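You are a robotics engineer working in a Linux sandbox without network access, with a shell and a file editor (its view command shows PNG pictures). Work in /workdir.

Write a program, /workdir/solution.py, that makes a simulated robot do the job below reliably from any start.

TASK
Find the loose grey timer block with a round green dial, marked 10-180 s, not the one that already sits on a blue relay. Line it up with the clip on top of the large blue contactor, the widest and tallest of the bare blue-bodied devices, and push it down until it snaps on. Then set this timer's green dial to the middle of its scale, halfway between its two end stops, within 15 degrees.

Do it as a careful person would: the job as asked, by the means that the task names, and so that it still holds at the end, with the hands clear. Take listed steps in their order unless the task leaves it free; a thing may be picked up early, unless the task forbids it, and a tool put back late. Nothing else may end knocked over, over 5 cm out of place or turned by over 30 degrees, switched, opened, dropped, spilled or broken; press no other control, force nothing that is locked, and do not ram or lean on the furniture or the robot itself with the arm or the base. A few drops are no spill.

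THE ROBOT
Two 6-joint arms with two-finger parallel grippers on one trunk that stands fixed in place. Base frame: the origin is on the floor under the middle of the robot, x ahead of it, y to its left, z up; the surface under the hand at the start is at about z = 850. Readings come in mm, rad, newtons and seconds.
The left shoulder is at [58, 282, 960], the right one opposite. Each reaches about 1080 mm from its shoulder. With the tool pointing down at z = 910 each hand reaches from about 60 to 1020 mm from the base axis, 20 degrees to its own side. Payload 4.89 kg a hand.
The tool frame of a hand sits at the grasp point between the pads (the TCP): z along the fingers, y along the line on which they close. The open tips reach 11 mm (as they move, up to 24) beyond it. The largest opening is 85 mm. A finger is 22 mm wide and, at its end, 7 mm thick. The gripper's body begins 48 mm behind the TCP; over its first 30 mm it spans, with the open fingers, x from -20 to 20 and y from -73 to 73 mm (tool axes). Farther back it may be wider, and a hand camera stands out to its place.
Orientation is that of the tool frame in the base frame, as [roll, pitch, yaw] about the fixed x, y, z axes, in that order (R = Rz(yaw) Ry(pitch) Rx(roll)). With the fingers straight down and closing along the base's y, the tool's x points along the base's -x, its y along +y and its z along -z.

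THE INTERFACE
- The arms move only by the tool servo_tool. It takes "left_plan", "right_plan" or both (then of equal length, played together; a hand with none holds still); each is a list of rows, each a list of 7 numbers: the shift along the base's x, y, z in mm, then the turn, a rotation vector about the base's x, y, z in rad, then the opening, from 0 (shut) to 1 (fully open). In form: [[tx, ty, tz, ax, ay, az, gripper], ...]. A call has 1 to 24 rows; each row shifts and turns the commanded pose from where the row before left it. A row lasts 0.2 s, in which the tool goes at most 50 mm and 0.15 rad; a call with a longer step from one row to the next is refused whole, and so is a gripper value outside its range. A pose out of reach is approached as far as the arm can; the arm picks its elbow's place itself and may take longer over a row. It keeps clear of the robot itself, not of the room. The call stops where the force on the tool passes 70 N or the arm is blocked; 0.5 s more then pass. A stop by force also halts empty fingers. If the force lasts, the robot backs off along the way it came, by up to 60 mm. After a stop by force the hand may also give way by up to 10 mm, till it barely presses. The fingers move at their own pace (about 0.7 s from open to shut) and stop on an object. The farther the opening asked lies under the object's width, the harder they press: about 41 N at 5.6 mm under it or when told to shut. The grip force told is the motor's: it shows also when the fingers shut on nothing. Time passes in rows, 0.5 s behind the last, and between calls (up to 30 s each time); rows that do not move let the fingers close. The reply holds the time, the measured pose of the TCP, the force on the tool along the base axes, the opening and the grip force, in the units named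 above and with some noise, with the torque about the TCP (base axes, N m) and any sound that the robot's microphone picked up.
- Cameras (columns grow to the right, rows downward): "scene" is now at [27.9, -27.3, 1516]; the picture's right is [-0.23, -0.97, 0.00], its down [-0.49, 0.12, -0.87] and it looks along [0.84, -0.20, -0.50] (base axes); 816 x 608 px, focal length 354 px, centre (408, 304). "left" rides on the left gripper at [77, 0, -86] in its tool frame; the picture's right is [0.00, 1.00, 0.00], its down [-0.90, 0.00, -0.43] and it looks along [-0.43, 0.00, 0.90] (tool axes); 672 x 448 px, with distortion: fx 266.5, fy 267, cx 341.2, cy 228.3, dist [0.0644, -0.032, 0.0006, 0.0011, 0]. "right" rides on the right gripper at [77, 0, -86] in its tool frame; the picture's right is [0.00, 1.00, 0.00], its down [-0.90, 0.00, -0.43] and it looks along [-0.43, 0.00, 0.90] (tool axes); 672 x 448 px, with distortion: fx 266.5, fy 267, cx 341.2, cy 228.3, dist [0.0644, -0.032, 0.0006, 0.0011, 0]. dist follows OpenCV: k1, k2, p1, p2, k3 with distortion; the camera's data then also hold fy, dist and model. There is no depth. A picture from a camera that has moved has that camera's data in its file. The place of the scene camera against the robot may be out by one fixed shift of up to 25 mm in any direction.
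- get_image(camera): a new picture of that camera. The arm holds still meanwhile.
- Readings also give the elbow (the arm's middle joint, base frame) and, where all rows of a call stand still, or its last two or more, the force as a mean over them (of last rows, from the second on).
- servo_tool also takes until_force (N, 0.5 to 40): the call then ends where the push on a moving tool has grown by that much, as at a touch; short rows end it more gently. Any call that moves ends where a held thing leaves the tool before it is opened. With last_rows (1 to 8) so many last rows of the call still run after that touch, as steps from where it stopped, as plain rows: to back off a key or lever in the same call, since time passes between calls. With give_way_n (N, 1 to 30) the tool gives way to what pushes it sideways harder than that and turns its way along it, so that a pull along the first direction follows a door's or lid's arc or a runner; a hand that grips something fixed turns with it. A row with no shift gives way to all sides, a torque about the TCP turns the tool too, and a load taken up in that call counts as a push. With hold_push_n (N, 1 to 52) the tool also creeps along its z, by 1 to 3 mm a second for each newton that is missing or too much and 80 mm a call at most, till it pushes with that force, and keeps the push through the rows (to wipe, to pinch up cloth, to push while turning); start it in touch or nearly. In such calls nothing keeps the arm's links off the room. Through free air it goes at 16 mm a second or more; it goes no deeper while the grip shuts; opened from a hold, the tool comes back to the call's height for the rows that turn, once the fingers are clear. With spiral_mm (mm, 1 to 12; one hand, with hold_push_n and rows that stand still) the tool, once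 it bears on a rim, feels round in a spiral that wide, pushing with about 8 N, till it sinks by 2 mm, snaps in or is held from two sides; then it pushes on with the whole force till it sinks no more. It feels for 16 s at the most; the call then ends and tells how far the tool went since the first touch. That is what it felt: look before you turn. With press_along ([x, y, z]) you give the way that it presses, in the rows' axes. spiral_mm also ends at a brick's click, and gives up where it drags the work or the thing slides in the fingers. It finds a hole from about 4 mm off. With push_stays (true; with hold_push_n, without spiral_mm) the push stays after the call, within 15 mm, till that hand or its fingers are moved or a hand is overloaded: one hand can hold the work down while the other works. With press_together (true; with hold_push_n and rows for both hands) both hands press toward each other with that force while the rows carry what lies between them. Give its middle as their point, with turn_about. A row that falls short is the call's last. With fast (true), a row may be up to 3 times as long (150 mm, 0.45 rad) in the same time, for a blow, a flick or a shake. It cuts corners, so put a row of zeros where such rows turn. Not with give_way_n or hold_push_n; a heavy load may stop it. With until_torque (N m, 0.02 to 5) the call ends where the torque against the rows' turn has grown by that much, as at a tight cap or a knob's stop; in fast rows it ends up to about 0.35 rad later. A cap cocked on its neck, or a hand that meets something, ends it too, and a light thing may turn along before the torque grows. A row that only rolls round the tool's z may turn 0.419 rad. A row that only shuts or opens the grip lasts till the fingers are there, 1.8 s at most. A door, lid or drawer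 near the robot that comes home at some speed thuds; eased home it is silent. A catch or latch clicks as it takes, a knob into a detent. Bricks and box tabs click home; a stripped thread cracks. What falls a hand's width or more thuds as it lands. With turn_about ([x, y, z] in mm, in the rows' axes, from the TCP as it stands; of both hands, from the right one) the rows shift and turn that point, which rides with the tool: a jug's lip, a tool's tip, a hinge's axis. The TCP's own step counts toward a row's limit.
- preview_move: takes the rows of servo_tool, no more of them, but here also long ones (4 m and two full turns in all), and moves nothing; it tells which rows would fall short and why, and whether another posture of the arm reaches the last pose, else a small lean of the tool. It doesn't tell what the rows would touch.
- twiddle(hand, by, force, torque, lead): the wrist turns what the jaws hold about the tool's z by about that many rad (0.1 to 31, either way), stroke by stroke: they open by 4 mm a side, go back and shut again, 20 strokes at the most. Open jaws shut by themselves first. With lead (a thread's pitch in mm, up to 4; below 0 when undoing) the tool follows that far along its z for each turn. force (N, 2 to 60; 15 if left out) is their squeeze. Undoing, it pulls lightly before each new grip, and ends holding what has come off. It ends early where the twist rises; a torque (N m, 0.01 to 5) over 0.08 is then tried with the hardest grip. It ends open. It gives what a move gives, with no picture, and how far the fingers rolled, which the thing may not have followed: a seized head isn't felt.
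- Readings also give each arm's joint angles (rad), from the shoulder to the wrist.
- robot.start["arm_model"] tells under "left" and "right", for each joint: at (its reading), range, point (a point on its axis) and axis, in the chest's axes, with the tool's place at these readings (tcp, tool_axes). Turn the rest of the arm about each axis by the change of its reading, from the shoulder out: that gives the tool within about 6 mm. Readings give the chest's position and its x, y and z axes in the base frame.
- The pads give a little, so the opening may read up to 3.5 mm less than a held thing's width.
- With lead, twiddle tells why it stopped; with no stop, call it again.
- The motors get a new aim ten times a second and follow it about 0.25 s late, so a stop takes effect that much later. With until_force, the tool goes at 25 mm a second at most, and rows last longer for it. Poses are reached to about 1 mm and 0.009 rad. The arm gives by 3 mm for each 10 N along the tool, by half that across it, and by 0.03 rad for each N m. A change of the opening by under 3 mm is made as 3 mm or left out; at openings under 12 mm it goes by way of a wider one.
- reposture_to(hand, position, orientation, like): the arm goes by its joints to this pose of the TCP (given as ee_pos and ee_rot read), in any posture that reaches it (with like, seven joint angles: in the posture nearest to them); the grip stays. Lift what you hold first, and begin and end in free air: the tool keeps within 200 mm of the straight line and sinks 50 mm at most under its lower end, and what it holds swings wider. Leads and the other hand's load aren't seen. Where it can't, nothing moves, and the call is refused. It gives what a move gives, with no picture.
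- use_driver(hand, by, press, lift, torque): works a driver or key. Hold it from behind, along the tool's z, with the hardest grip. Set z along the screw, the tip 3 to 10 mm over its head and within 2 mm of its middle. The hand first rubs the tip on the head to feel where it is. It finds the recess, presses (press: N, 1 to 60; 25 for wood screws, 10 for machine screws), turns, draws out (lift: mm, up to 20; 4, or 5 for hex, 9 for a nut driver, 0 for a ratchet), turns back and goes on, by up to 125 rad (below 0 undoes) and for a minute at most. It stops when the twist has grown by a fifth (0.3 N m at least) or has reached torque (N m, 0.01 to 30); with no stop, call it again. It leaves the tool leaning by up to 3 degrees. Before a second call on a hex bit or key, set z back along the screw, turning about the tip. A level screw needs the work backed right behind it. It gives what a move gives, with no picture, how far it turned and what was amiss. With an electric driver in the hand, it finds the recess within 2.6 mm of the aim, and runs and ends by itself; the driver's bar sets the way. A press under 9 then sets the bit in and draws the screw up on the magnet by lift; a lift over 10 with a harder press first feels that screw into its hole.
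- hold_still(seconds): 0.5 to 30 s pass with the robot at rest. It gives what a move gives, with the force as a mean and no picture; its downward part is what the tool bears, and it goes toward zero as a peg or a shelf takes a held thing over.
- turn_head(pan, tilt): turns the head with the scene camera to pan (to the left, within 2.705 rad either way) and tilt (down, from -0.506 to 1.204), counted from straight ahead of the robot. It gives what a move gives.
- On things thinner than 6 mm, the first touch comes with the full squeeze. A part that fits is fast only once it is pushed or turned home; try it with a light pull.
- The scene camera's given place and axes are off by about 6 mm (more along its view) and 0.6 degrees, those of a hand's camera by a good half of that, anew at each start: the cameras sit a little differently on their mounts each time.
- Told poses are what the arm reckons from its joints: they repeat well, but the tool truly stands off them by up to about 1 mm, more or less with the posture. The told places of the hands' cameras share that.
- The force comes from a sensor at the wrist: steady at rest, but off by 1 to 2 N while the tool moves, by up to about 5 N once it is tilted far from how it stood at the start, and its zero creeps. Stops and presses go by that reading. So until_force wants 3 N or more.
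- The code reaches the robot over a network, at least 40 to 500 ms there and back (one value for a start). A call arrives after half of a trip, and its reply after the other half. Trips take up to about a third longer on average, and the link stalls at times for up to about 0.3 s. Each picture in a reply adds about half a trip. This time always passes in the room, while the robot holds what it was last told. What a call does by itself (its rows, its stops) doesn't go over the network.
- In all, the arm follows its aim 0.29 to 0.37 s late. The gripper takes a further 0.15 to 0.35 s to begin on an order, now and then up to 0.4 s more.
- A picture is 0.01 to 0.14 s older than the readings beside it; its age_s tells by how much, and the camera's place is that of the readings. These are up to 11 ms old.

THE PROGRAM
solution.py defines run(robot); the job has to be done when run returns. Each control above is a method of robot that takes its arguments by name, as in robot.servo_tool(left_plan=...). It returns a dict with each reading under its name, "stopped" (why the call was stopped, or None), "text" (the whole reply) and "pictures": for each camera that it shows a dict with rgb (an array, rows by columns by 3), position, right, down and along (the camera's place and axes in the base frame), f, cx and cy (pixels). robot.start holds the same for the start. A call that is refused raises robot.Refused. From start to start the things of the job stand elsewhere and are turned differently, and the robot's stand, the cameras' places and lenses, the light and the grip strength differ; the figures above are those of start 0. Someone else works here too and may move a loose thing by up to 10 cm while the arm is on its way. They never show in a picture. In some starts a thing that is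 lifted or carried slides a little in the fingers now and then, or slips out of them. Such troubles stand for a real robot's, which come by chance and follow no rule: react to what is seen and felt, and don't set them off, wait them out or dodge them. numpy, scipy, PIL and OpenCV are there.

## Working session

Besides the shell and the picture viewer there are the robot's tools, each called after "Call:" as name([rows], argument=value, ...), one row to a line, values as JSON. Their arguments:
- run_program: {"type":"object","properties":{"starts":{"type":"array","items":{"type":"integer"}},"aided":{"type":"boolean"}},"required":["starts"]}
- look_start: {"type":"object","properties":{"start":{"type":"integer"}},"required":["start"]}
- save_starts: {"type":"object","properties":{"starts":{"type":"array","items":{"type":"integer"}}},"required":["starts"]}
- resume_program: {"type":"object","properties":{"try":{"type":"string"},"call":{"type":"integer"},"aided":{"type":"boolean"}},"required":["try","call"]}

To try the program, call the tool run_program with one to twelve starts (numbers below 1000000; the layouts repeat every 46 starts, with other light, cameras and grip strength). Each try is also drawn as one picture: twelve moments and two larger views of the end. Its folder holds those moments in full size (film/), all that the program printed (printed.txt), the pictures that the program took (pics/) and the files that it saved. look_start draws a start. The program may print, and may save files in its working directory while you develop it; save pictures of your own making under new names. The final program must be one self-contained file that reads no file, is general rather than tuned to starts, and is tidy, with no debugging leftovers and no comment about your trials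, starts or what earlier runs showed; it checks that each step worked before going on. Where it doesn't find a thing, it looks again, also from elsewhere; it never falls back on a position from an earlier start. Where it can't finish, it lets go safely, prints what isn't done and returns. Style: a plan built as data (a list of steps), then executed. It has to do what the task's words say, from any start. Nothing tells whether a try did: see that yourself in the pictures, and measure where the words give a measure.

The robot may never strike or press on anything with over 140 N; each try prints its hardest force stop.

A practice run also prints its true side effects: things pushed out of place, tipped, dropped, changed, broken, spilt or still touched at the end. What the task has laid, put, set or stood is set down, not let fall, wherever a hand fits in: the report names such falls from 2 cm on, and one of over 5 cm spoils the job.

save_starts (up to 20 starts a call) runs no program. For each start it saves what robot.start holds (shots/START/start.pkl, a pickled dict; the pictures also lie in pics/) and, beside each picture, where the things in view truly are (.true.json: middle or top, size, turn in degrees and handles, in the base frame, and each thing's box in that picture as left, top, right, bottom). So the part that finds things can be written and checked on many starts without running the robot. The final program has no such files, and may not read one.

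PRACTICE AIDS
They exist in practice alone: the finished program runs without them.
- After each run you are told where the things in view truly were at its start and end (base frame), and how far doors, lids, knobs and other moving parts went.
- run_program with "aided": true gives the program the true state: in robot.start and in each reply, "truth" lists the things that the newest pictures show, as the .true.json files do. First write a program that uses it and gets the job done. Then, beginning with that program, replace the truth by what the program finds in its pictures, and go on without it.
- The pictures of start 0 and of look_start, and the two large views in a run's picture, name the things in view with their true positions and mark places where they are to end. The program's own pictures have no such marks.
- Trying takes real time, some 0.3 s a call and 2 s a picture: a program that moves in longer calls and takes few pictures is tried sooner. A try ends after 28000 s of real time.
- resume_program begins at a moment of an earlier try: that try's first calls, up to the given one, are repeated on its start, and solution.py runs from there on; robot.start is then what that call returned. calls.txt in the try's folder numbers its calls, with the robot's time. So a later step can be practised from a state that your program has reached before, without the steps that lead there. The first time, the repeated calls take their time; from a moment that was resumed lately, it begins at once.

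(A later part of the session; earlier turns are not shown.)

```bash
cd /workdir; ls; wc -l src/*; cat build.sh; cat src/c_plan.py
```

```text
build.sh
dev
pics
runs
shots
solution.py
src
src_v1
src_v2
src_v3
src_v4
src_v5
start0
tab.py
  127 src/a_head.py
  329 src/b_vision.py
  388 src/c_plan.py
  143 src/d_hand.py
  518 src/e_job.py
   51 src/z_dev.py
 1556 total
#!/bin/bash
cd /workdir; cat src/a_head.py src/b_vision.py src/c_plan.py src/d_hand.py src/e_job.py > solution.py
if [ "$1" = final ]; then sed -i '/^ *debug(/d' solution.py; else cat src/z_dev.py >> solution.py; fi
python3 -m pyflakes solution.py 2>/dev/null; python3 -c "import ast;ast.parse(open('solution.py').read())"; wc -l solution.py
# ------------------------------------------------------------ reach and room

SHOULDER_X, SHOULDER_Y, SHOULDER_Z = 60, 420, 960
UPPER_ARM, FOREARM, SIDESTEP, WRIST, HAND = 425, 392, 134, 100, 242     # link lengths
WRIST_RADIUS = 60
SELF_GAP = 88       # nearer to the forearm's axis than this, the open hand may make the wrist flip over
ROLL_LIMIT = 3.02
CAMERA = np.array([77.0, 0.0, -86.0])
SEAT = 90           # height of the clipped-on timer's underside over the bench
HOVER = 28          # the carried timer passes this far over the seat
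WIDE = 78           # the jaws' opening for a stray timer
NUDGE = 46, radians(25)     # the contactor is shifted and turned by no more than this

# The bench, counted from the place where the timer is first seen: a free lane runs along
# x; devices and bins stand on both sides of it, and tall test gear at the back right.
LANE, VERGE, STRAY, EDGE = 105, 135, 210, -125
FREE_SPOTS = list(product((0, -45), (0, -30, 30)))
CLUTTER = 90
GEAR_X, GEAR_Y, GEAR = 80, -250, 185


class Arm:
    """Which poses one arm can take."""

    def __init__(self, side):
        self.side, self.sign = side, 1 if side == "right" else -1
        self.shoulder = np.array([SHOULDER_X, -self.sign * SHOULDER_Y, SHOULDER_Z])
        self.home = None            # where the timer was first seen
        self.bumps = []             # places where the wrist has been blocked
        self.balks = []             # grasps of a stray timer that something was in the way of
        self.berth = 4              # the fingers pass the contactor by this much
        self.glimpse = None         # where a stray timer was last seen, and close pictures of that place

    def posture(self, pose):
        """Reach to spare, angle of the last joint, and the places of the forearm's end
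        and of the wrist's two corners."""
        s = self.sign
        (xx, yx, zx), (xy, yy, zy), (xz, _, zz) = tool_axes(pose)
        wrist = pose[:3] - HAND * np.array([zx, zy, zz])
        wx, wy, _ = wrist - self.shoulder
        plane = math.atan2(wy, wx) - s * math.asin(min(1, SIDESTEP / math.hypot(wx, wy)))
        c, n = cos(plane), sin(plane)
        link = np.array([-zz * c, -zz * n, zx * c + zy * n]) / math.hypot(zz, zx * c + zy * n)
        roll = math.atan2(link @ (yx, yy, 0), -link @ (xx, xy, xz))
        plain = plane + pi - pose[3]
        bend = wrist - WRIST * link
        end = bend + (s * SIDESTEP * n, -s * SIDESTEP * c, 0)
        return UPPER_ARM + FOREARM - math.dist(end, self.shoulder), plain + wrap(roll - plain), (end, bend, wrist)

    def wound(self, pose):
        """The same pose, its heading counted so that the last joint is within a half turn."""
        return pose + [0, 0, 0, 2 * pi * round(self.posture(pose)[1] / (2 * pi)), 0]

    def over_clutter(self, joint):
        if self.home is None:
            return True
        x, y, z = joint - self.home
        if x > GEAR_X - WRIST_RADIUS and y < GEAR_Y + WRIST_RADIUS:
            return z > GEAR + WRIST_RADIUS
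        return z > WRIST_RADIUS + (12 if x < EDGE - WRIST_RADIUS else CLUTTER - 5)

    def self_gap(self, pose, end):
        """The least distance from the open hand to the axis of the forearm that ends at `end`."""
        span = math.dist(end, self.shoulder)
        back = (self.shoulder - end) / span
        rise = UP - back[2] * back
        along = min(1, (FOREARM ** 2 + span ** 2 - UPPER_ARM ** 2) / (2 * FOREARM * span))
        axis = along * back + math.sqrt((1 - along ** 2) / (rise @ rise)) * rise
        points = hand_points(pose, 85) - end
        return np.linalg.norm(points - np.outer((points @ axis).clip(0), axis), axis=1).min()

    def reachable(self, pose, spare=8):
        """Plans keep 8 mm of reach to spare; with less `spare`, the other limits give a little too."""
        margin, roll, joints = self.posture(pose)
        give = max(0, 8 - spare)
        return (margin > spare and abs(roll) < ROLL_LIMIT + give / 300 and all(map(self.over_clutter, joints))
                and all(math.dist(joints[0], bump) > 40 for bump in self.bumps)
                and self.self_gap(pose, joints[0]) > SELF_GAP - give)

    def direct(self, start, goal):
        """Whether the hand can go straight from one pose to the other."""
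        return all(self.reachable(start + t * (goal - start), 4) for t in np.linspace(0, 1, 20)[1:])

    def has_room(self, pose, opening, contactor, lane=LANE, risk=0):
        """Whether a hand that reaches down to the bench keeps off everything, but for `risk` unsure points."""
        return (gap(hand_points(pose, opening), CONTACTOR, contactor) > self.berth
                and self.unsure(pose, opening, lane) <= risk)

    def unsure(self, pose, opening, lane=LANE):
        """How many points of the hand are low beside the lane, where no picture shows bare bench behind them."""
        points = hand_points(pose, opening)
        x, y, z = (points - self.home).T
        points = points[(abs(y) > lane) & (z < np.where((x > GEAR_X) & (y < GEAR_Y), GEAR, CLUTTER))]
        if self.glimpse is not None:
            place, shots = self.glimpse
            points = points[np.hypot(*(points - place)[:, :2].T) > 32]
            for shot in shots:
                if len(points):
                    points = points[shot.sample([shot.bare], points[None])[0][0] < 0.9]
        return len(points)


@lru_cache
def hand_shape(opening):
    """Points on the skin of fingers, gripper and camera, in the tool's frame."""
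    pad, knuckle = opening / 2, 52 + opening / 4
    slabs = [(22, 11, pad, pad + 8), (2, 11, pad, pad + 11), (-20, 14, pad, pad + 18), (-34, 17, pad, pad + 27),
             (-48, 20, 0, knuckle), (-63, 20, 40, knuckle), (-78, 20, 0, knuckle), (-78, 38, 0, 30), (-130, 42, 0, 35)]
    points = [(sx * x, sy * y, z) for z, x, *span in slabs for y in np.linspace(*span, 3)
              for sx, sy in product((-1, 0, 1), (-1, 1))]
    return np.array(points + [CAMERA + corner for corner in product((-24, 24), repeat=3)])


def hand_points(pose, opening):
    return hand_shape(opening) @ tool_axes(pose).T + pose[:3]


def gap(points, part, pose):
    """The least distance from the points to the part's box."""
    local = (points - pose[:3]) @ spin(UP, pose[3]) - part.size[2] / 2 * UP
    return np.linalg.norm((abs(local) - np.array(part.size) / 2).clip(0), axis=1).min()


# --------------------------------------------------------------------- plans

# A move takes the timer onto the "seat", or gives the "timer" or the "contactor" a turn on the bench.
Move = namedtuple("Move", "cost kind arm take leave")
QUARTERS = pi / 2 * np.arange(4)


def on_ends(pose, heading):
    """Whether jaws at this heading close along the part's y, its longer way."""
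    return abs(cos(heading - pose[3])) > 0.7


def width_across(timer, heading):
    return 50 if on_ends(timer, heading) else 43


def corner(tilt):
    """How far ahead of the TCP, and how far below it, the fingertips' lowest corner lies."""
    return 22.5 * sin(tilt) - 11 * cos(tilt), 22.5 * cos(tilt) + 11 * sin(tilt)


def grasp_pose(timer, heading, tilt):
    """The hand's pose on the timer.  On the ribbed ends it stays above the release catch."""
    tips, short = (27.5, 6) if on_ends(timer, heading) else (8, 6)
    return pose_of(timer[:3] + (tips + corner(tilt)[1]) * UP - short * sin(tilt) * level(heading), heading, tilt)


def look_pose(seated):
    """Where the camera sees the contactor's top past the held timer."""
    ahead = CAMERA[0] * cos(seated[4]) + CAMERA[2] * sin(seated[4])
    return moved(seated, HOVER * UP - (62 + 0.75 * max(0, 25 - ahead)) * level(seated[3]))


def can_seat(arm, seated, spare=8):
    return all(arm.reachable(pose, spare) for pose in (seated, moved(seated, HOVER * UP), look_pose(seated)))


def can_take(arm, grasp, timer, contactor):
    return (arm.reachable(grasp) and arm.reachable(moved(grasp, (SEAT + HOVER) * UP))
            and arm.has_room(grasp, width_across(timer, grasp[3]) + 12, contactor))


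def placings(arms, contactor, spare=8):
    """Hand poses that seat the timer, each with what speaks against it."""
    found = []
    for arm, quarter, tilt in product(arms, QUARTERS, np.radians([15, 25, 35, 45, 50, 55, 58])):
        seated = arm.wound(grasp_pose(moved(contactor, SEAT * UP), contactor[3] + quarter, tilt))
        if can_seat(arm, seated, spare):
            margin, roll, _ = arm.posture(seated)
            cost = (2 * on_ends(contactor, seated[3]) + 0.2 * (arm.side == "left") + (tilt - 0.5) ** 2
                    + max(0, 30 - margin) / 40 + 4 * max(0, abs(roll) - 2.95))
            found.append((arm, quarter, seated, cost))
    return found


def carries(timer, contactor, ways):
    """The moves that take the timer, as it stands, straight onto the contactor."""
    for (arm, quarter, seated, cost), half in product(ways, (0, pi)):
        take = arm.wound(grasp_pose(timer, timer[3] + quarter + half, seated[4]))
        swing = abs(take[3] - seated[3])
        if (swing < radians(120) and can_take(arm, take, timer, contactor)
                and arm.direct(moved(take, (SEAT + HOVER) * UP), look_pose(seated))):
            spare = min(arm.posture(take)[0], 40)
            yield Move(cost + 0.2 * swing + (40 - spare) / 200, "seat", arm, take, seated)


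def timer_turns(arms, timer, contactor, step):
    """For each turn of the timer on the bench, counted in steps up to a half turn,
    the cheapest series of grasps that gets there: (its cost, its first move)."""
    count = round(pi / step)
    moves = []
    for arm, tilt, quarter in product(arms, np.radians([15, 25, 35, 45]), QUARTERS[:2]):
        circle = []
        for k in range(2 * count):
            standing = timer + [0, 0, 0, k * step, 0]
            pose = arm.wound(grasp_pose(standing, standing[3] + quarter, tilt))
            circle.append((can_take(arm, pose, standing, contactor), k % count, pose))
        circle.sort(key=lambda entry: entry[2][3])
        cost = 1 + 0.2 * (quarter == 0) + 0.5 * (arm.side == "left") + 0.2 * tilt
        for free, arc in groupby(circle, key=lambda entry: entry[0]):
            for (_, start, take), (_, end, leave) in permutations(arc if free else [], 2):
                swing = abs(leave[3] - take[3])
                moves.append((start, end, Move(cost + 0.05 * swing, "timer", arm, take, leave)))
    routes = {0: (0, None)}
    for _, (start, end, move) in product(range(3), moves):
        if start in routes and routes[start][0] + move.cost < routes.get(end, (np.inf,))[0]:
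            routes[end] = (routes[start][0] + move.cost, routes[start][1] or move)
    return routes


def timer_move(arms, timer, contactor):
    """The first move of the cheapest series that seats the timer, with the whole cost."""
    step = radians(5)
    ways = placings(arms, contactor)
    routes = timer_turns(arms, timer, contactor, step) if ways else {}
    best = None
    for k, (cost, first) in sorted(routes.items(), key=lambda route: route[1][0]):
        if best and cost >= best.cost:
            break
        for carry in carries(timer + [0, 0, 0, k * step, 0], contactor, ways):
            if not best or cost + carry.cost < best.cost:
                best = (first or carry)._replace(cost=cost + carry.cost)
    return best


def top_grasps(arms, contactor):
    """The ways to hold the contactor by its top with the fingertips, the best first."""
    grasps = []
    for arm, quarter, askew, tilt, short in product(arms, QUARTERS, np.radians(range(-25, 26, 5)),
                                                    np.radians([35, 45, 52, 58, 65]), (5, 12, 19, 26)):
        ahead, below = corner(tilt)
        square = contactor[3] + quarter
        half_length, half_width = (27, 32) if on_ends(contactor, square) else (32, 27)
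        if short + half_width * math.tan(abs(askew)) > half_length:
            continue
        place = contactor[:3] + (79 + below) * UP - short * level(square) - ahead * level(square + askew)
        take = arm.wound(pose_of(place, square + askew, tilt))
        if arm.reachable(take, 4) and arm.reachable(moved(take, 25 * UP), 4):
            cost = (3 * abs(askew) + 0.3 * on_ends(contactor, square) + 0.2 * (arm.side == "left")
                    + 0.3 * tilt + short / 50)
            grasps.append(Move(cost, "contactor", arm, take, None))
    return sorted(grasps, key=lambda move: move.cost)


def nudges(arms, timer, contactor, nudged):
    """Small slides of the contactor after which the timer can be seated, the least first."""
    grasps = top_grasps(arms, contactor)
    corners = placed(np.array(list(product((-1, 0, 1), (-1, 0, 1), [1]))) * TIMER.size / 2, timer)
    aside = abs(contactor[1] - arms[0].home[1])
    pulls = [(0, 0), *product((25, 36, 45), pi + np.array([0, -0.5, 0.5, -1, 1]))]
    for turn, (pull, way) in sorted(product(np.radians([0, -10, 10, -17, 17, -24, 24]), pulls),
                                    key=lambda nudge: abs(nudge[0]) + nudge[1][0] / 60):
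        change = pose_of(pull * level(way), turn)
        goal, total = contactor + change, nudged + change
        in_lane = not pull or abs(goal[1] - arms[0].home[1]) < max(LANE - 45, aside - 10)
        if (np.hypot(*total[:2]) > NUDGE[0] or abs(total[3]) > NUDGE[1] or not in_lane
                or gap(corners, CONTACTOR, goal) < 8 or not placings(arms, goal, 12)):
            continue
        for grasp in grasps:
            leave = shifted(grasp.take, contactor, goal)
            if grasp.arm.direct(grasp.take, leave):
                then = timer_move(arms, timer, goal)
                if then:
                    yield grasp._replace(cost=grasp.cost + then.cost + 2 * abs(turn) + pull / 30, leave=leave)
                break


def next_move(arms, timer, contactor, nudged):
    """What to do next.  The contactor is touched only if the timer cannot be seated on it
    as it stands; `nudged` is how far it has been shifted and turned already."""
    return timer_move(arms, timer, contactor) or min(
        islice(nudges(arms, timer, contactor, nudged), 6), key=lambda move: move.cost, default=None)


def among(look, looks):
    return any(look is other for other in looks)


def lies(look):
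    return among(look, LYING)


def fallen_grasps(arms, look, fallen, contactor, turns, along, risk=0):
    """The ways to take a fallen timer, `along` so far toward its dial, the best first."""
    grasps = []
    for arm, turn, tilt in product(arms, turns, np.radians(range(-25, 50, 10))):
        place = fallen[:3] + (4 + corner(abs(tilt))[1]) * UP + lies(look) * along * level(fallen[3])
        take = arm.wound(pose_of(place, fallen[3] + turn, tilt))
        balked = sum(math.dist(take[:2], old[:2]) < 20 and abs(wrap(take[3] - old[3], pi)) < 0.3 for old in arm.balks)
        if balked < 2 and arm.reachable(take) and arm.has_room(take, WIDE, contactor, VERGE, risk):
            cost = (0.3 * (arm.side == "left") + 0.2 * abs(tilt) + lies(look) * abs(sin(turn)) + 2 * abs(sin(2 * turn))
                    + (arm.unsure(take, WIDE) > 0) + arm.unsure(take, WIDE, VERGE) / 4 + 20 * balked)
            grasps.append(Move(cost, "timer", arm, take, None))
    return sorted(grasps, key=lambda move: move.cost)


def lift_for(move, contactor):
    """The least height at which a fallen timer can be carried through this move, or None."""
    _, _, arm, take, leave = move
    apart = [gap(pose[None, :3], CONTACTOR, contactor) for pose in (take, leave)]
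    if apart[1] > 45 and arm.reachable(leave) and arm.has_room(leave, WIDE, contactor):
        for lift in (25, 50, 75, 110):
            if all(arm.reachable(pose, 4) and arm.has_room(pose, 60, contactor, VERGE)
                   and gap(pose[None, :3], CONTACTOR, contactor) > min(45, apart[0] - 1)
                   for pose in np.linspace(moved(take, lift * UP), moved(leave, lift * UP), 16)):
                return lift
    return None


def tipping(arms, look, fallen, contactor):
    """The move that tips a fallen timer back by a quarter turn; a lying one is taken with its dial ahead."""
    moves = []
    for grasp in fallen_grasps(arms, look, fallen, contactor, [0] if lies(look) else QUARTERS, 27):
        for (x, y), heading, lean in product(FREE_SPOTS, np.radians(range(-180, 180, 15)), np.radians([50, 58, 66])):
            tip = lean - grasp.take[4]
            if tip > radians(60):
                cost = grasp.cost + abs(radians(78) - tip) + 0.3 * abs(heading) + 0.5 * lean + math.hypot(x, y) / 300
                moves.append(grasp._replace(cost=cost, leave=pose_of(grasp.arm.home + [x, y, 42], heading, lean)))
    moves = (move._replace(leave=move.arm.wound(move.leave)) for move in sorted(moves, key=lambda move: move.cost))
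    return next((move for move in moves if lift_for(move, contactor)), None)


def laying(arms, look, fallen, contactor):
    """The move that puts a stray timer on a free spot, if possible where it can be tipped or,
    if it stands, taken to the contactor."""
    grasps = fallen_grasps(arms, look, fallen, contactor, np.radians(range(0, 360, 45)), 14, risk=45)
    makeshift = None
    for yaw, (x, y) in product(np.radians([-25, -60, 25, 60, -100, 100, 180]), FREE_SPOTS):
        goal = pose_of([*(arms[0].home + [x, y, 0] - 14 * level(yaw))[:2], fallen[2]], yaw)
        moves = (grasp._replace(leave=grasp.arm.wound(shifted(grasp.take, fallen, goal))) for grasp in grasps)
        move = next((move for move in moves if lift_for(move, contactor)), None)
        if move and (next_move(arms, goal, contactor, np.zeros(5)) if look is TIMER else
                     all(tipping(arms, look, goal + [dx, 0, 0, 0, 0], contactor) for dx in (-6, 6))):
            return move
        makeshift = makeshift or move
    return makeshift if math.dist(fallen[:2], arms[0].home[:2]) > 70 else None


def view_pose(target, heading, tilt, distance, off_axis):
    """The pose whose camera has `target` at this distance, `off_axis` from the tool's z."""
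    pose = pose_of([0, 0, 0], heading, tilt)
    ray = np.array([-sin(off_axis), 0, cos(off_axis)])
    return moved(pose, target - tool_axes(pose) @ (CAMERA + distance * ray))


def best_view(arm, target, roll, tilt, distance, slant, standing):
    """The free and reachable view of `target` that comes nearest to the wished one.
    `slant` is the line of sight's angle from the plumb; `standing` lists (part, pose)."""
    views = []
    for heading, lean, off_axis, farther in product(np.radians(range(-180, 180, 10)), np.radians(range(15, 60, 10)),
                                                    np.radians([5, 15, 25, 35]), (0, 25, 50)):
        pose = arm.wound(view_pose(target, heading, lean, distance + farther, off_axis))
        if arm.reachable(pose, 12):
            views.append((abs(arm.posture(pose)[1] - roll) + abs(lean - tilt)
                          + 3 * abs(lean - off_axis - slant) + farther / 80, pose))
    for _, pose in sorted(views, key=lambda view: view[0]):
        points = hand_points(pose, 85)
        if points[:, 2].min() > BENCH + CLUTTER - 15 and all(gap(points, *thing) > 15 for thing in standing):
            return pose
    return None


def dial_pose(dial, heading, tilt):
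    """The hand's pose with the fingertips' corners beside the dial, just over the timer's top."""
    ahead, below = corner(tilt)
    return pose_of(dial + (below + 2.7) * UP - ahead * level(heading), heading, tilt)


def dial_stroke(arm, dial, turn, near):
    """Tilt and the two headings of a stroke that gives as much of `turn` as the arm can,
    beginning if possible near the heading `near`."""
    strokes = []
    for tilt in np.radians([15, 25, 35, 45, 55, 62]):
        circle = sorted((arm.wound(dial_pose(dial, heading, tilt)) for heading in np.radians(range(0, 360, 2))),
                        key=lambda pose: pose[3] * np.sign(turn))
        for free, arc in groupby(circle, key=lambda pose: arm.reachable(pose, 12)
                                 and arm.reachable(moved(pose, 20 * UP), 12)):
            headings = np.array([pose[3] for pose in arc])
            for start in headings if free else []:
                swing = min(abs(turn), abs(headings[-1] - start))
                cost = -3 * swing + tilt + 0.2 * abs(start - near)
                strokes.append((cost, tilt, start, start + math.copysign(swing, turn)))
    return min(strokes)[1:] if strokes else None
```

```bash
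cd /workdir; cat src/a_head.py; cat src/d_hand.py
```

```text
"""Snap the loose timer block onto the large contactor and set its dial to mid-scale.

Lengths are in mm and angles in rad, in the robot's base frame.  A hand's pose is
[x, y, z, heading, tilt]: the jaws close level, across the heading, the camera is on
the side of the heading, and the fingers lean from straight down toward it by the tilt.
A part's pose is [x, y, z, yaw, pitch], taken at the middle of its underside.
"""
import math
from collections import Counter, namedtuple
from functools import cached_property, lru_cache
from itertools import groupby, islice, permutations, product
from math import cos, pi, radians, sin

import cv2
import numpy as np
from scipy.optimize import least_squares
from scipy.spatial.transform import Rotation

UP = np.array([0.0, 0.0, 1.0])
BENCH = 850.0


# ------------------------------------------------------------------ geometry

def level(angle):
    return np.array([cos(angle), sin(angle), 0.0])


def wrap(angle, period=2 * pi):
    return (angle + period / 2) % period - period / 2


def spin(axis, angle=1.0):
    return cv2.Rodrigues(np.asarray(axis, float) * angle)[0]


def pose_of(place, heading, tilt=0.0):
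    return np.array([*place, heading, tilt], float)


def moved(pose, shift):
    return pose + np.array([*shift, 0, 0])


def swung(pose, centre, angle):
    """The pose turned about the plumb line through `centre`."""
    return pose_of(centre + spin(UP, angle) @ (pose[:3] - centre), pose[3] + angle, pose[4])


def shifted(pose, before, after):
    """The pose, kept in place against a part that has gone from `before` to `after`."""
    return moved(swung(pose, before[:3], after[3] - before[3]), (after - before)[:3])


def placed(points, pose, axis=0 * UP):
    """A part's points, taken from its own axes into the base frame; it pitches about `axis`."""
    return points @ (spin(axis, pose[4]) @ spin(UP, pose[3])).T + pose[:3]


def tool_axes(pose):
    """The tool's x, y and z as columns."""
    c, s, ct, st = cos(pose[3]), sin(pose[3]), cos(pose[4]), sin(pose[4])
    return np.array([[c * ct, s, c * st], [s * ct, -c, s * st], [st, 0, -ct]])


# ----------------------------------------------------------------- the parts

def paint(cell, patches):
    """Sample points (x, y, z, lightness, greenness) of patches that are laid one over
    another.  A patch is (x, y, z, radius or (half width, half depth), lightness, greenness)."""
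    x, y = (grid.ravel() for grid in np.meshgrid(*[np.arange(-60 + cell / 2, 60, cell)] * 2))
    points = np.column_stack([x, y, np.full((len(x), 3), np.nan)])
    for cx, cy, z, size, light, green in patches:
        if np.isscalar(size):
            inside = np.hypot(x - cx, y - cy) <= size
        else:
            inside = (abs(x - cx) <= size[0]) & (abs(y - cy) <= size[1])
        points[inside, 2:] = z, light, green
    return points[np.isfinite(points[:, 2])]


# size: outer box; spot: colour, height, inner and outer radius of a telling patch on top;
# screws: x, y, z and radius of the dark ring round each head; face: the top's looks;
# green: the picture's layer that the face's green is compared with; near_twin: the turn
# after which the top looks nearly the same; mark: the likeness that it takes to pass.
Part = namedtuple("Part", "name size spot screws face green near_twin mark", defaults=["mild_green", pi, 0.5])

TIMER_SCREWS = [(x, y, 48.2, 3.05) for x in (-16.4, 16.4) for y in (-15.5, 15.5)]
TIMER = Part("timer", (43, 52, 57.5), ("pale_green", 57.5, 11, 22), np.array(TIMER_SCREWS), paint(1.25, [
    (0, 0, 49.5, (21, 21), 0.3, 0.03),
    *[(x, y, z, r, 0.1, 0.0) for x, y, z, r in TIMER_SCREWS],
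    *[(x, y, z, 0.7 * r, 0.5, 0.0) for x, y, z, r in TIMER_SCREWS],
    (0, 0, 57.5, 17.5, 0.9, 0.3)]), "pale_green", pi / 2)

CONTACTOR_SCREWS = ([(x, y, 86.3, 3.8) for x in (-19.6, -5.1, 9.4) for y in (-25.4, 25.4)]
                    + [(22.9, y, 86.3, 2.9) for y in (-20.5, 20.5)])
CONTACTOR = Part("contactor", (56, 85, 92), ("green", 91, 2, 8), np.array(CONTACTOR_SCREWS), paint(1.5, [
    (0, 0, 89, (27.5, 18.7), 0.0, -0.2),
    *[(-5, y, 87, (22.3, 6.9), 1.2, 0.0) for y in (-25.4, 25.4)],
    *[(22.5, y, 87, (4.6, 4.9), 1.2, 0.0) for y in (-21, 21)],
    *[(x, y, z, r, 0.6, 0.0) for x, y, z, r in CONTACTOR_SCREWS],
    *[(0, y, 90, (10.5, 1.5), 0.5, -0.1) for y in (-10.6, 10.6)],
    (0, 0, 91, (9, 4), 0.75, 0.35)]), "green")

# A fallen timer, with the bench round it: lying, counted from its blue foot with the dial
# toward +x and the release catch hidden or on top, or standing on its dial.
FLANK = [(12, 0, 38, (38, 29), 1.2, 0.0), (0, 0, 41, (14, 18), 0.0, -0.05),
         (24, 0, 43, (10, 22), 0.95, 0.03), (38.5, 0, 38, (4.5, 16), 1.1, 0.25)]
CATCH = [(12, 0, 38, (38, 29), 1.2, 0.0), (-1, 0, 41, (15, 19), 0.0, -0.05), (38.5, 0, 38, (4.5, 14), 1.1, 0.18),
         (24, 0, 46, (10, 22), 0.95, 0.03), (-5, 0, 44, (11, 4.5), 1.1, 0.03), (6, 0, 48, (1.5, 10), 1.0, 0.03)]
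LYING = [Part("timer", (86, 50, 50), ("blue", 41, 5, 28), None, paint(1.5, patches)) for patches in (FLANK, CATCH)]
UPENDED = Part("timer", (43, 52, 57.5), ("blue", 57, 4, 28), None, paint(1.5, [
    (0, 0, 45, 44, 1.2, 0.0), (0, 0, 57, (21, 22), 0.7, 0.0),
    (0, 0, 57, (19.5, 17.5), 0.0, -0.05), (0, 0, 57, (10, 5), -0.3, 0.0)]), mark=0.62)
FALLEN = [*LYING, UPENDED]
JUMBLED = Part("timer", (57.5, 57.5, 57.5), None, None, None)       # lying anyhow, on top of something

# The index mark on the timer's top tells its two ends apart.
INDEX = paint(0.25, [(0, 19.6, 49.5, (3.5, 1.0), 1, 0), (0, 19.6, 49.5, (0.8, 1.0), 0, 0)])

# The print on the dial, upright; halfway between the stops it is turned by MID_SCALE.
MID_SCALE = radians(-19)
LEGEND = paint(0.5, [(0, 0, 57.5, 14.6, 1, 0)] + [(x, y, 57.5, size, 0, 0) for x, y, size in [
    (-0.3, 2.9, (4.6, 1.4)), (-0.5, -1.5, (6.3, 1.2)),
    (10.6, -4.3, (2.1, 1.5)), (-0.3, 11.8, (2.1, 1.5)), (-11.6, -3.8, (3.3, 1.5))]])


# -------------------------------------------------------------------- motion

class Setback(Exception):
    """A step did not work out; the plan says where to go on from."""


class Hand(Arm):
    """One arm with its gripper and camera.  `aim` is the pose it was last told."""

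    TRAVEL = BENCH + 195        # the TCP's height between jobs: over all that stands on the bench

    def __init__(self, robot, side):
        super().__init__(side)
        self.robot = robot
        self.eye = Eye()
        self.opening = 85
        self.snapped = False
        self.aim = pose_of([0, 0, 0], pi)
        self.read(robot.start)
        self.resync()

    def read(self, reply):
        self.place = np.array(reply[f"{self.side}_ee_pos"], float)
        self.axes = Rotation.from_euler("xyz", reply[f"{self.side}_ee_rot"]).as_matrix()
        self.force = np.array(reply[f"{self.side}_ft_force"], float)
        self.width = reply[f"{self.side}_width"]
        self.snapped |= any(line.startswith("heard") and "snap" in line for line in reply["text"].splitlines())

    def pose(self):
        """The measured pose."""
        heading = self.aim[3] + wrap(math.atan2(self.axes[0, 1], -self.axes[1, 1]) - self.aim[3])
        return pose_of(self.place, heading, math.atan2(self.axes[:, 2] @ level(heading), -self.axes[2, 2]))

    def resync(self):
        self.aim, self.aim_axes = self.pose(), self.axes

    def follow(self, poses, **options):
        """Go through the poses, a row each.  Gives the reason if the robot stopped on the way."""
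        for first in range(0, len(poses), 24):
            rows = []
            for pose in poses[first:first + 24]:
                turn = Rotation.from_matrix(tool_axes(pose) @ self.aim_axes.T).as_rotvec()
                turn /= max(1, np.linalg.norm(turn) / 0.145)
                rows.append([float(value) for value in (*(pose - self.aim)[:3], *turn, self.opening / 85)])
                self.aim, self.aim_axes = pose.copy(), spin(turn) @ self.aim_axes
            reply = self.robot.servo_tool(**{f"{self.side}_plan": rows}, **options)
            self.read(reply)
            if reply["stopped"]:
                self.resync()
                if "blocked" in reply["stopped"]:
                    self.bumps.append(self.posture(self.aim)[2][0])
                return reply["stopped"]
        return None

    def line(self, goal, step, turn=0.13):
        way = goal - self.aim
        count = math.ceil(max(1, np.linalg.norm(way[:3]) / step, math.hypot(*way[3:]) / turn))
        return [self.aim + way * (i + 1) / count for i in range(count)]

    def arc(self, centre, angle):
        return [swung(self.aim, centre, part) for part in np.linspace(0, angle, 2 + int(abs(angle) / 0.1))[1:]]

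    def trace(self, poses):
        stopped = self.follow(poses)
        if stopped:
            raise Setback(stopped)

    def move(self, goal, step=40, turn=0.13):
        self.trace(self.line(goal, step, turn))

    def feel(self, goal, step=3, force=4):
        """Move until something is touched.  True if so."""
        return bool(self.follow(self.line(goal, step), until_force=force))

    def press(self, force, **options):
        """Push straight down with this force."""
        self.follow([self.aim] * 6, hold_push_n=force, press_along=[0, 0, -1], **options)

    def ease(self, free):
        """Back off upward until the force reads about as it did in free air."""
        for _ in range(12):
            push = (self.rest() - free)[2]
            if push < 2:
                break
            self.follow([moved(self.aim, max(1, 0.4 * push) * UP)])
        self.resync()

    def reach_down(self, goal):
        """Lower the open fingers; if they meet something, they keep a wider berth from then on."""
        if self.feel(goal, step=5, force=6):
            debug('met', self.place - goal[:3], self.force)
            self.berth += 3
            raise Setback("something is in the way of the fingers")

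    def trim(self):
        """Take out what the measured place is short of the aim."""
        goal, self.aim = self.aim, pose_of(self.place, *self.aim[3:])
        self.move(goal)

    def rest(self):
        """The force on the tool, as a mean at rest."""
        self.follow([self.aim] * 3)
        return self.force

    def jaws(self, opening):
        self.opening = opening
        self.follow([self.aim])

    def raised(self, pose):
        """The pose at travel height, drawn toward the shoulder as far as reach needs."""
        pose = moved(pose, max(0, self.TRAVEL - pose[2]) * UP)
        inward = (self.shoulder - pose[:3]) * [1, 1, 0]
        while self.posture(pose)[0] < 8 and np.linalg.norm(inward) > 0:
            pose = moved(pose, 4 * inward / np.linalg.norm(inward))
        return pose

    def upright_at(self, place, heading):
        """Fingers straight down, as near to this heading as keeps the wrist well off its limit."""
        pose = pose_of(place, heading)
        roll = self.posture(pose)[1]
        return pose_of(place, heading + roll - np.clip(roll, -2.4, 2.4))

    def fly(self, goal):
        """Go to a pose by way of travel height, unwinding the wrist near the body if need be."""
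        goal = self.wound(goal)
        stations = [self.raised(self.aim), self.raised(goal), goal]
        if not self.direct(*stations[:2]):
            hub = [680, -150 * self.sign, self.TRAVEL + 45]
            stations[1:1] = [self.upright_at(hub, pose[3]) for pose in (self.aim, goal)]
        for station in stations:
            if abs(station - self.aim).max() > 0.01:
                self.move(station)

    def park(self):
        place = [470, -400 * self.sign, BENCH + 300]
        if np.linalg.norm(self.aim[:3] - place) > 5:
            self.move(self.raised(self.aim))
            self.move(self.upright_at(place, self.aim[3]))

    def look(self):
        return Shot(self.robot.get_image(camera=self.side)["pictures"][self.side], self.eye)
```

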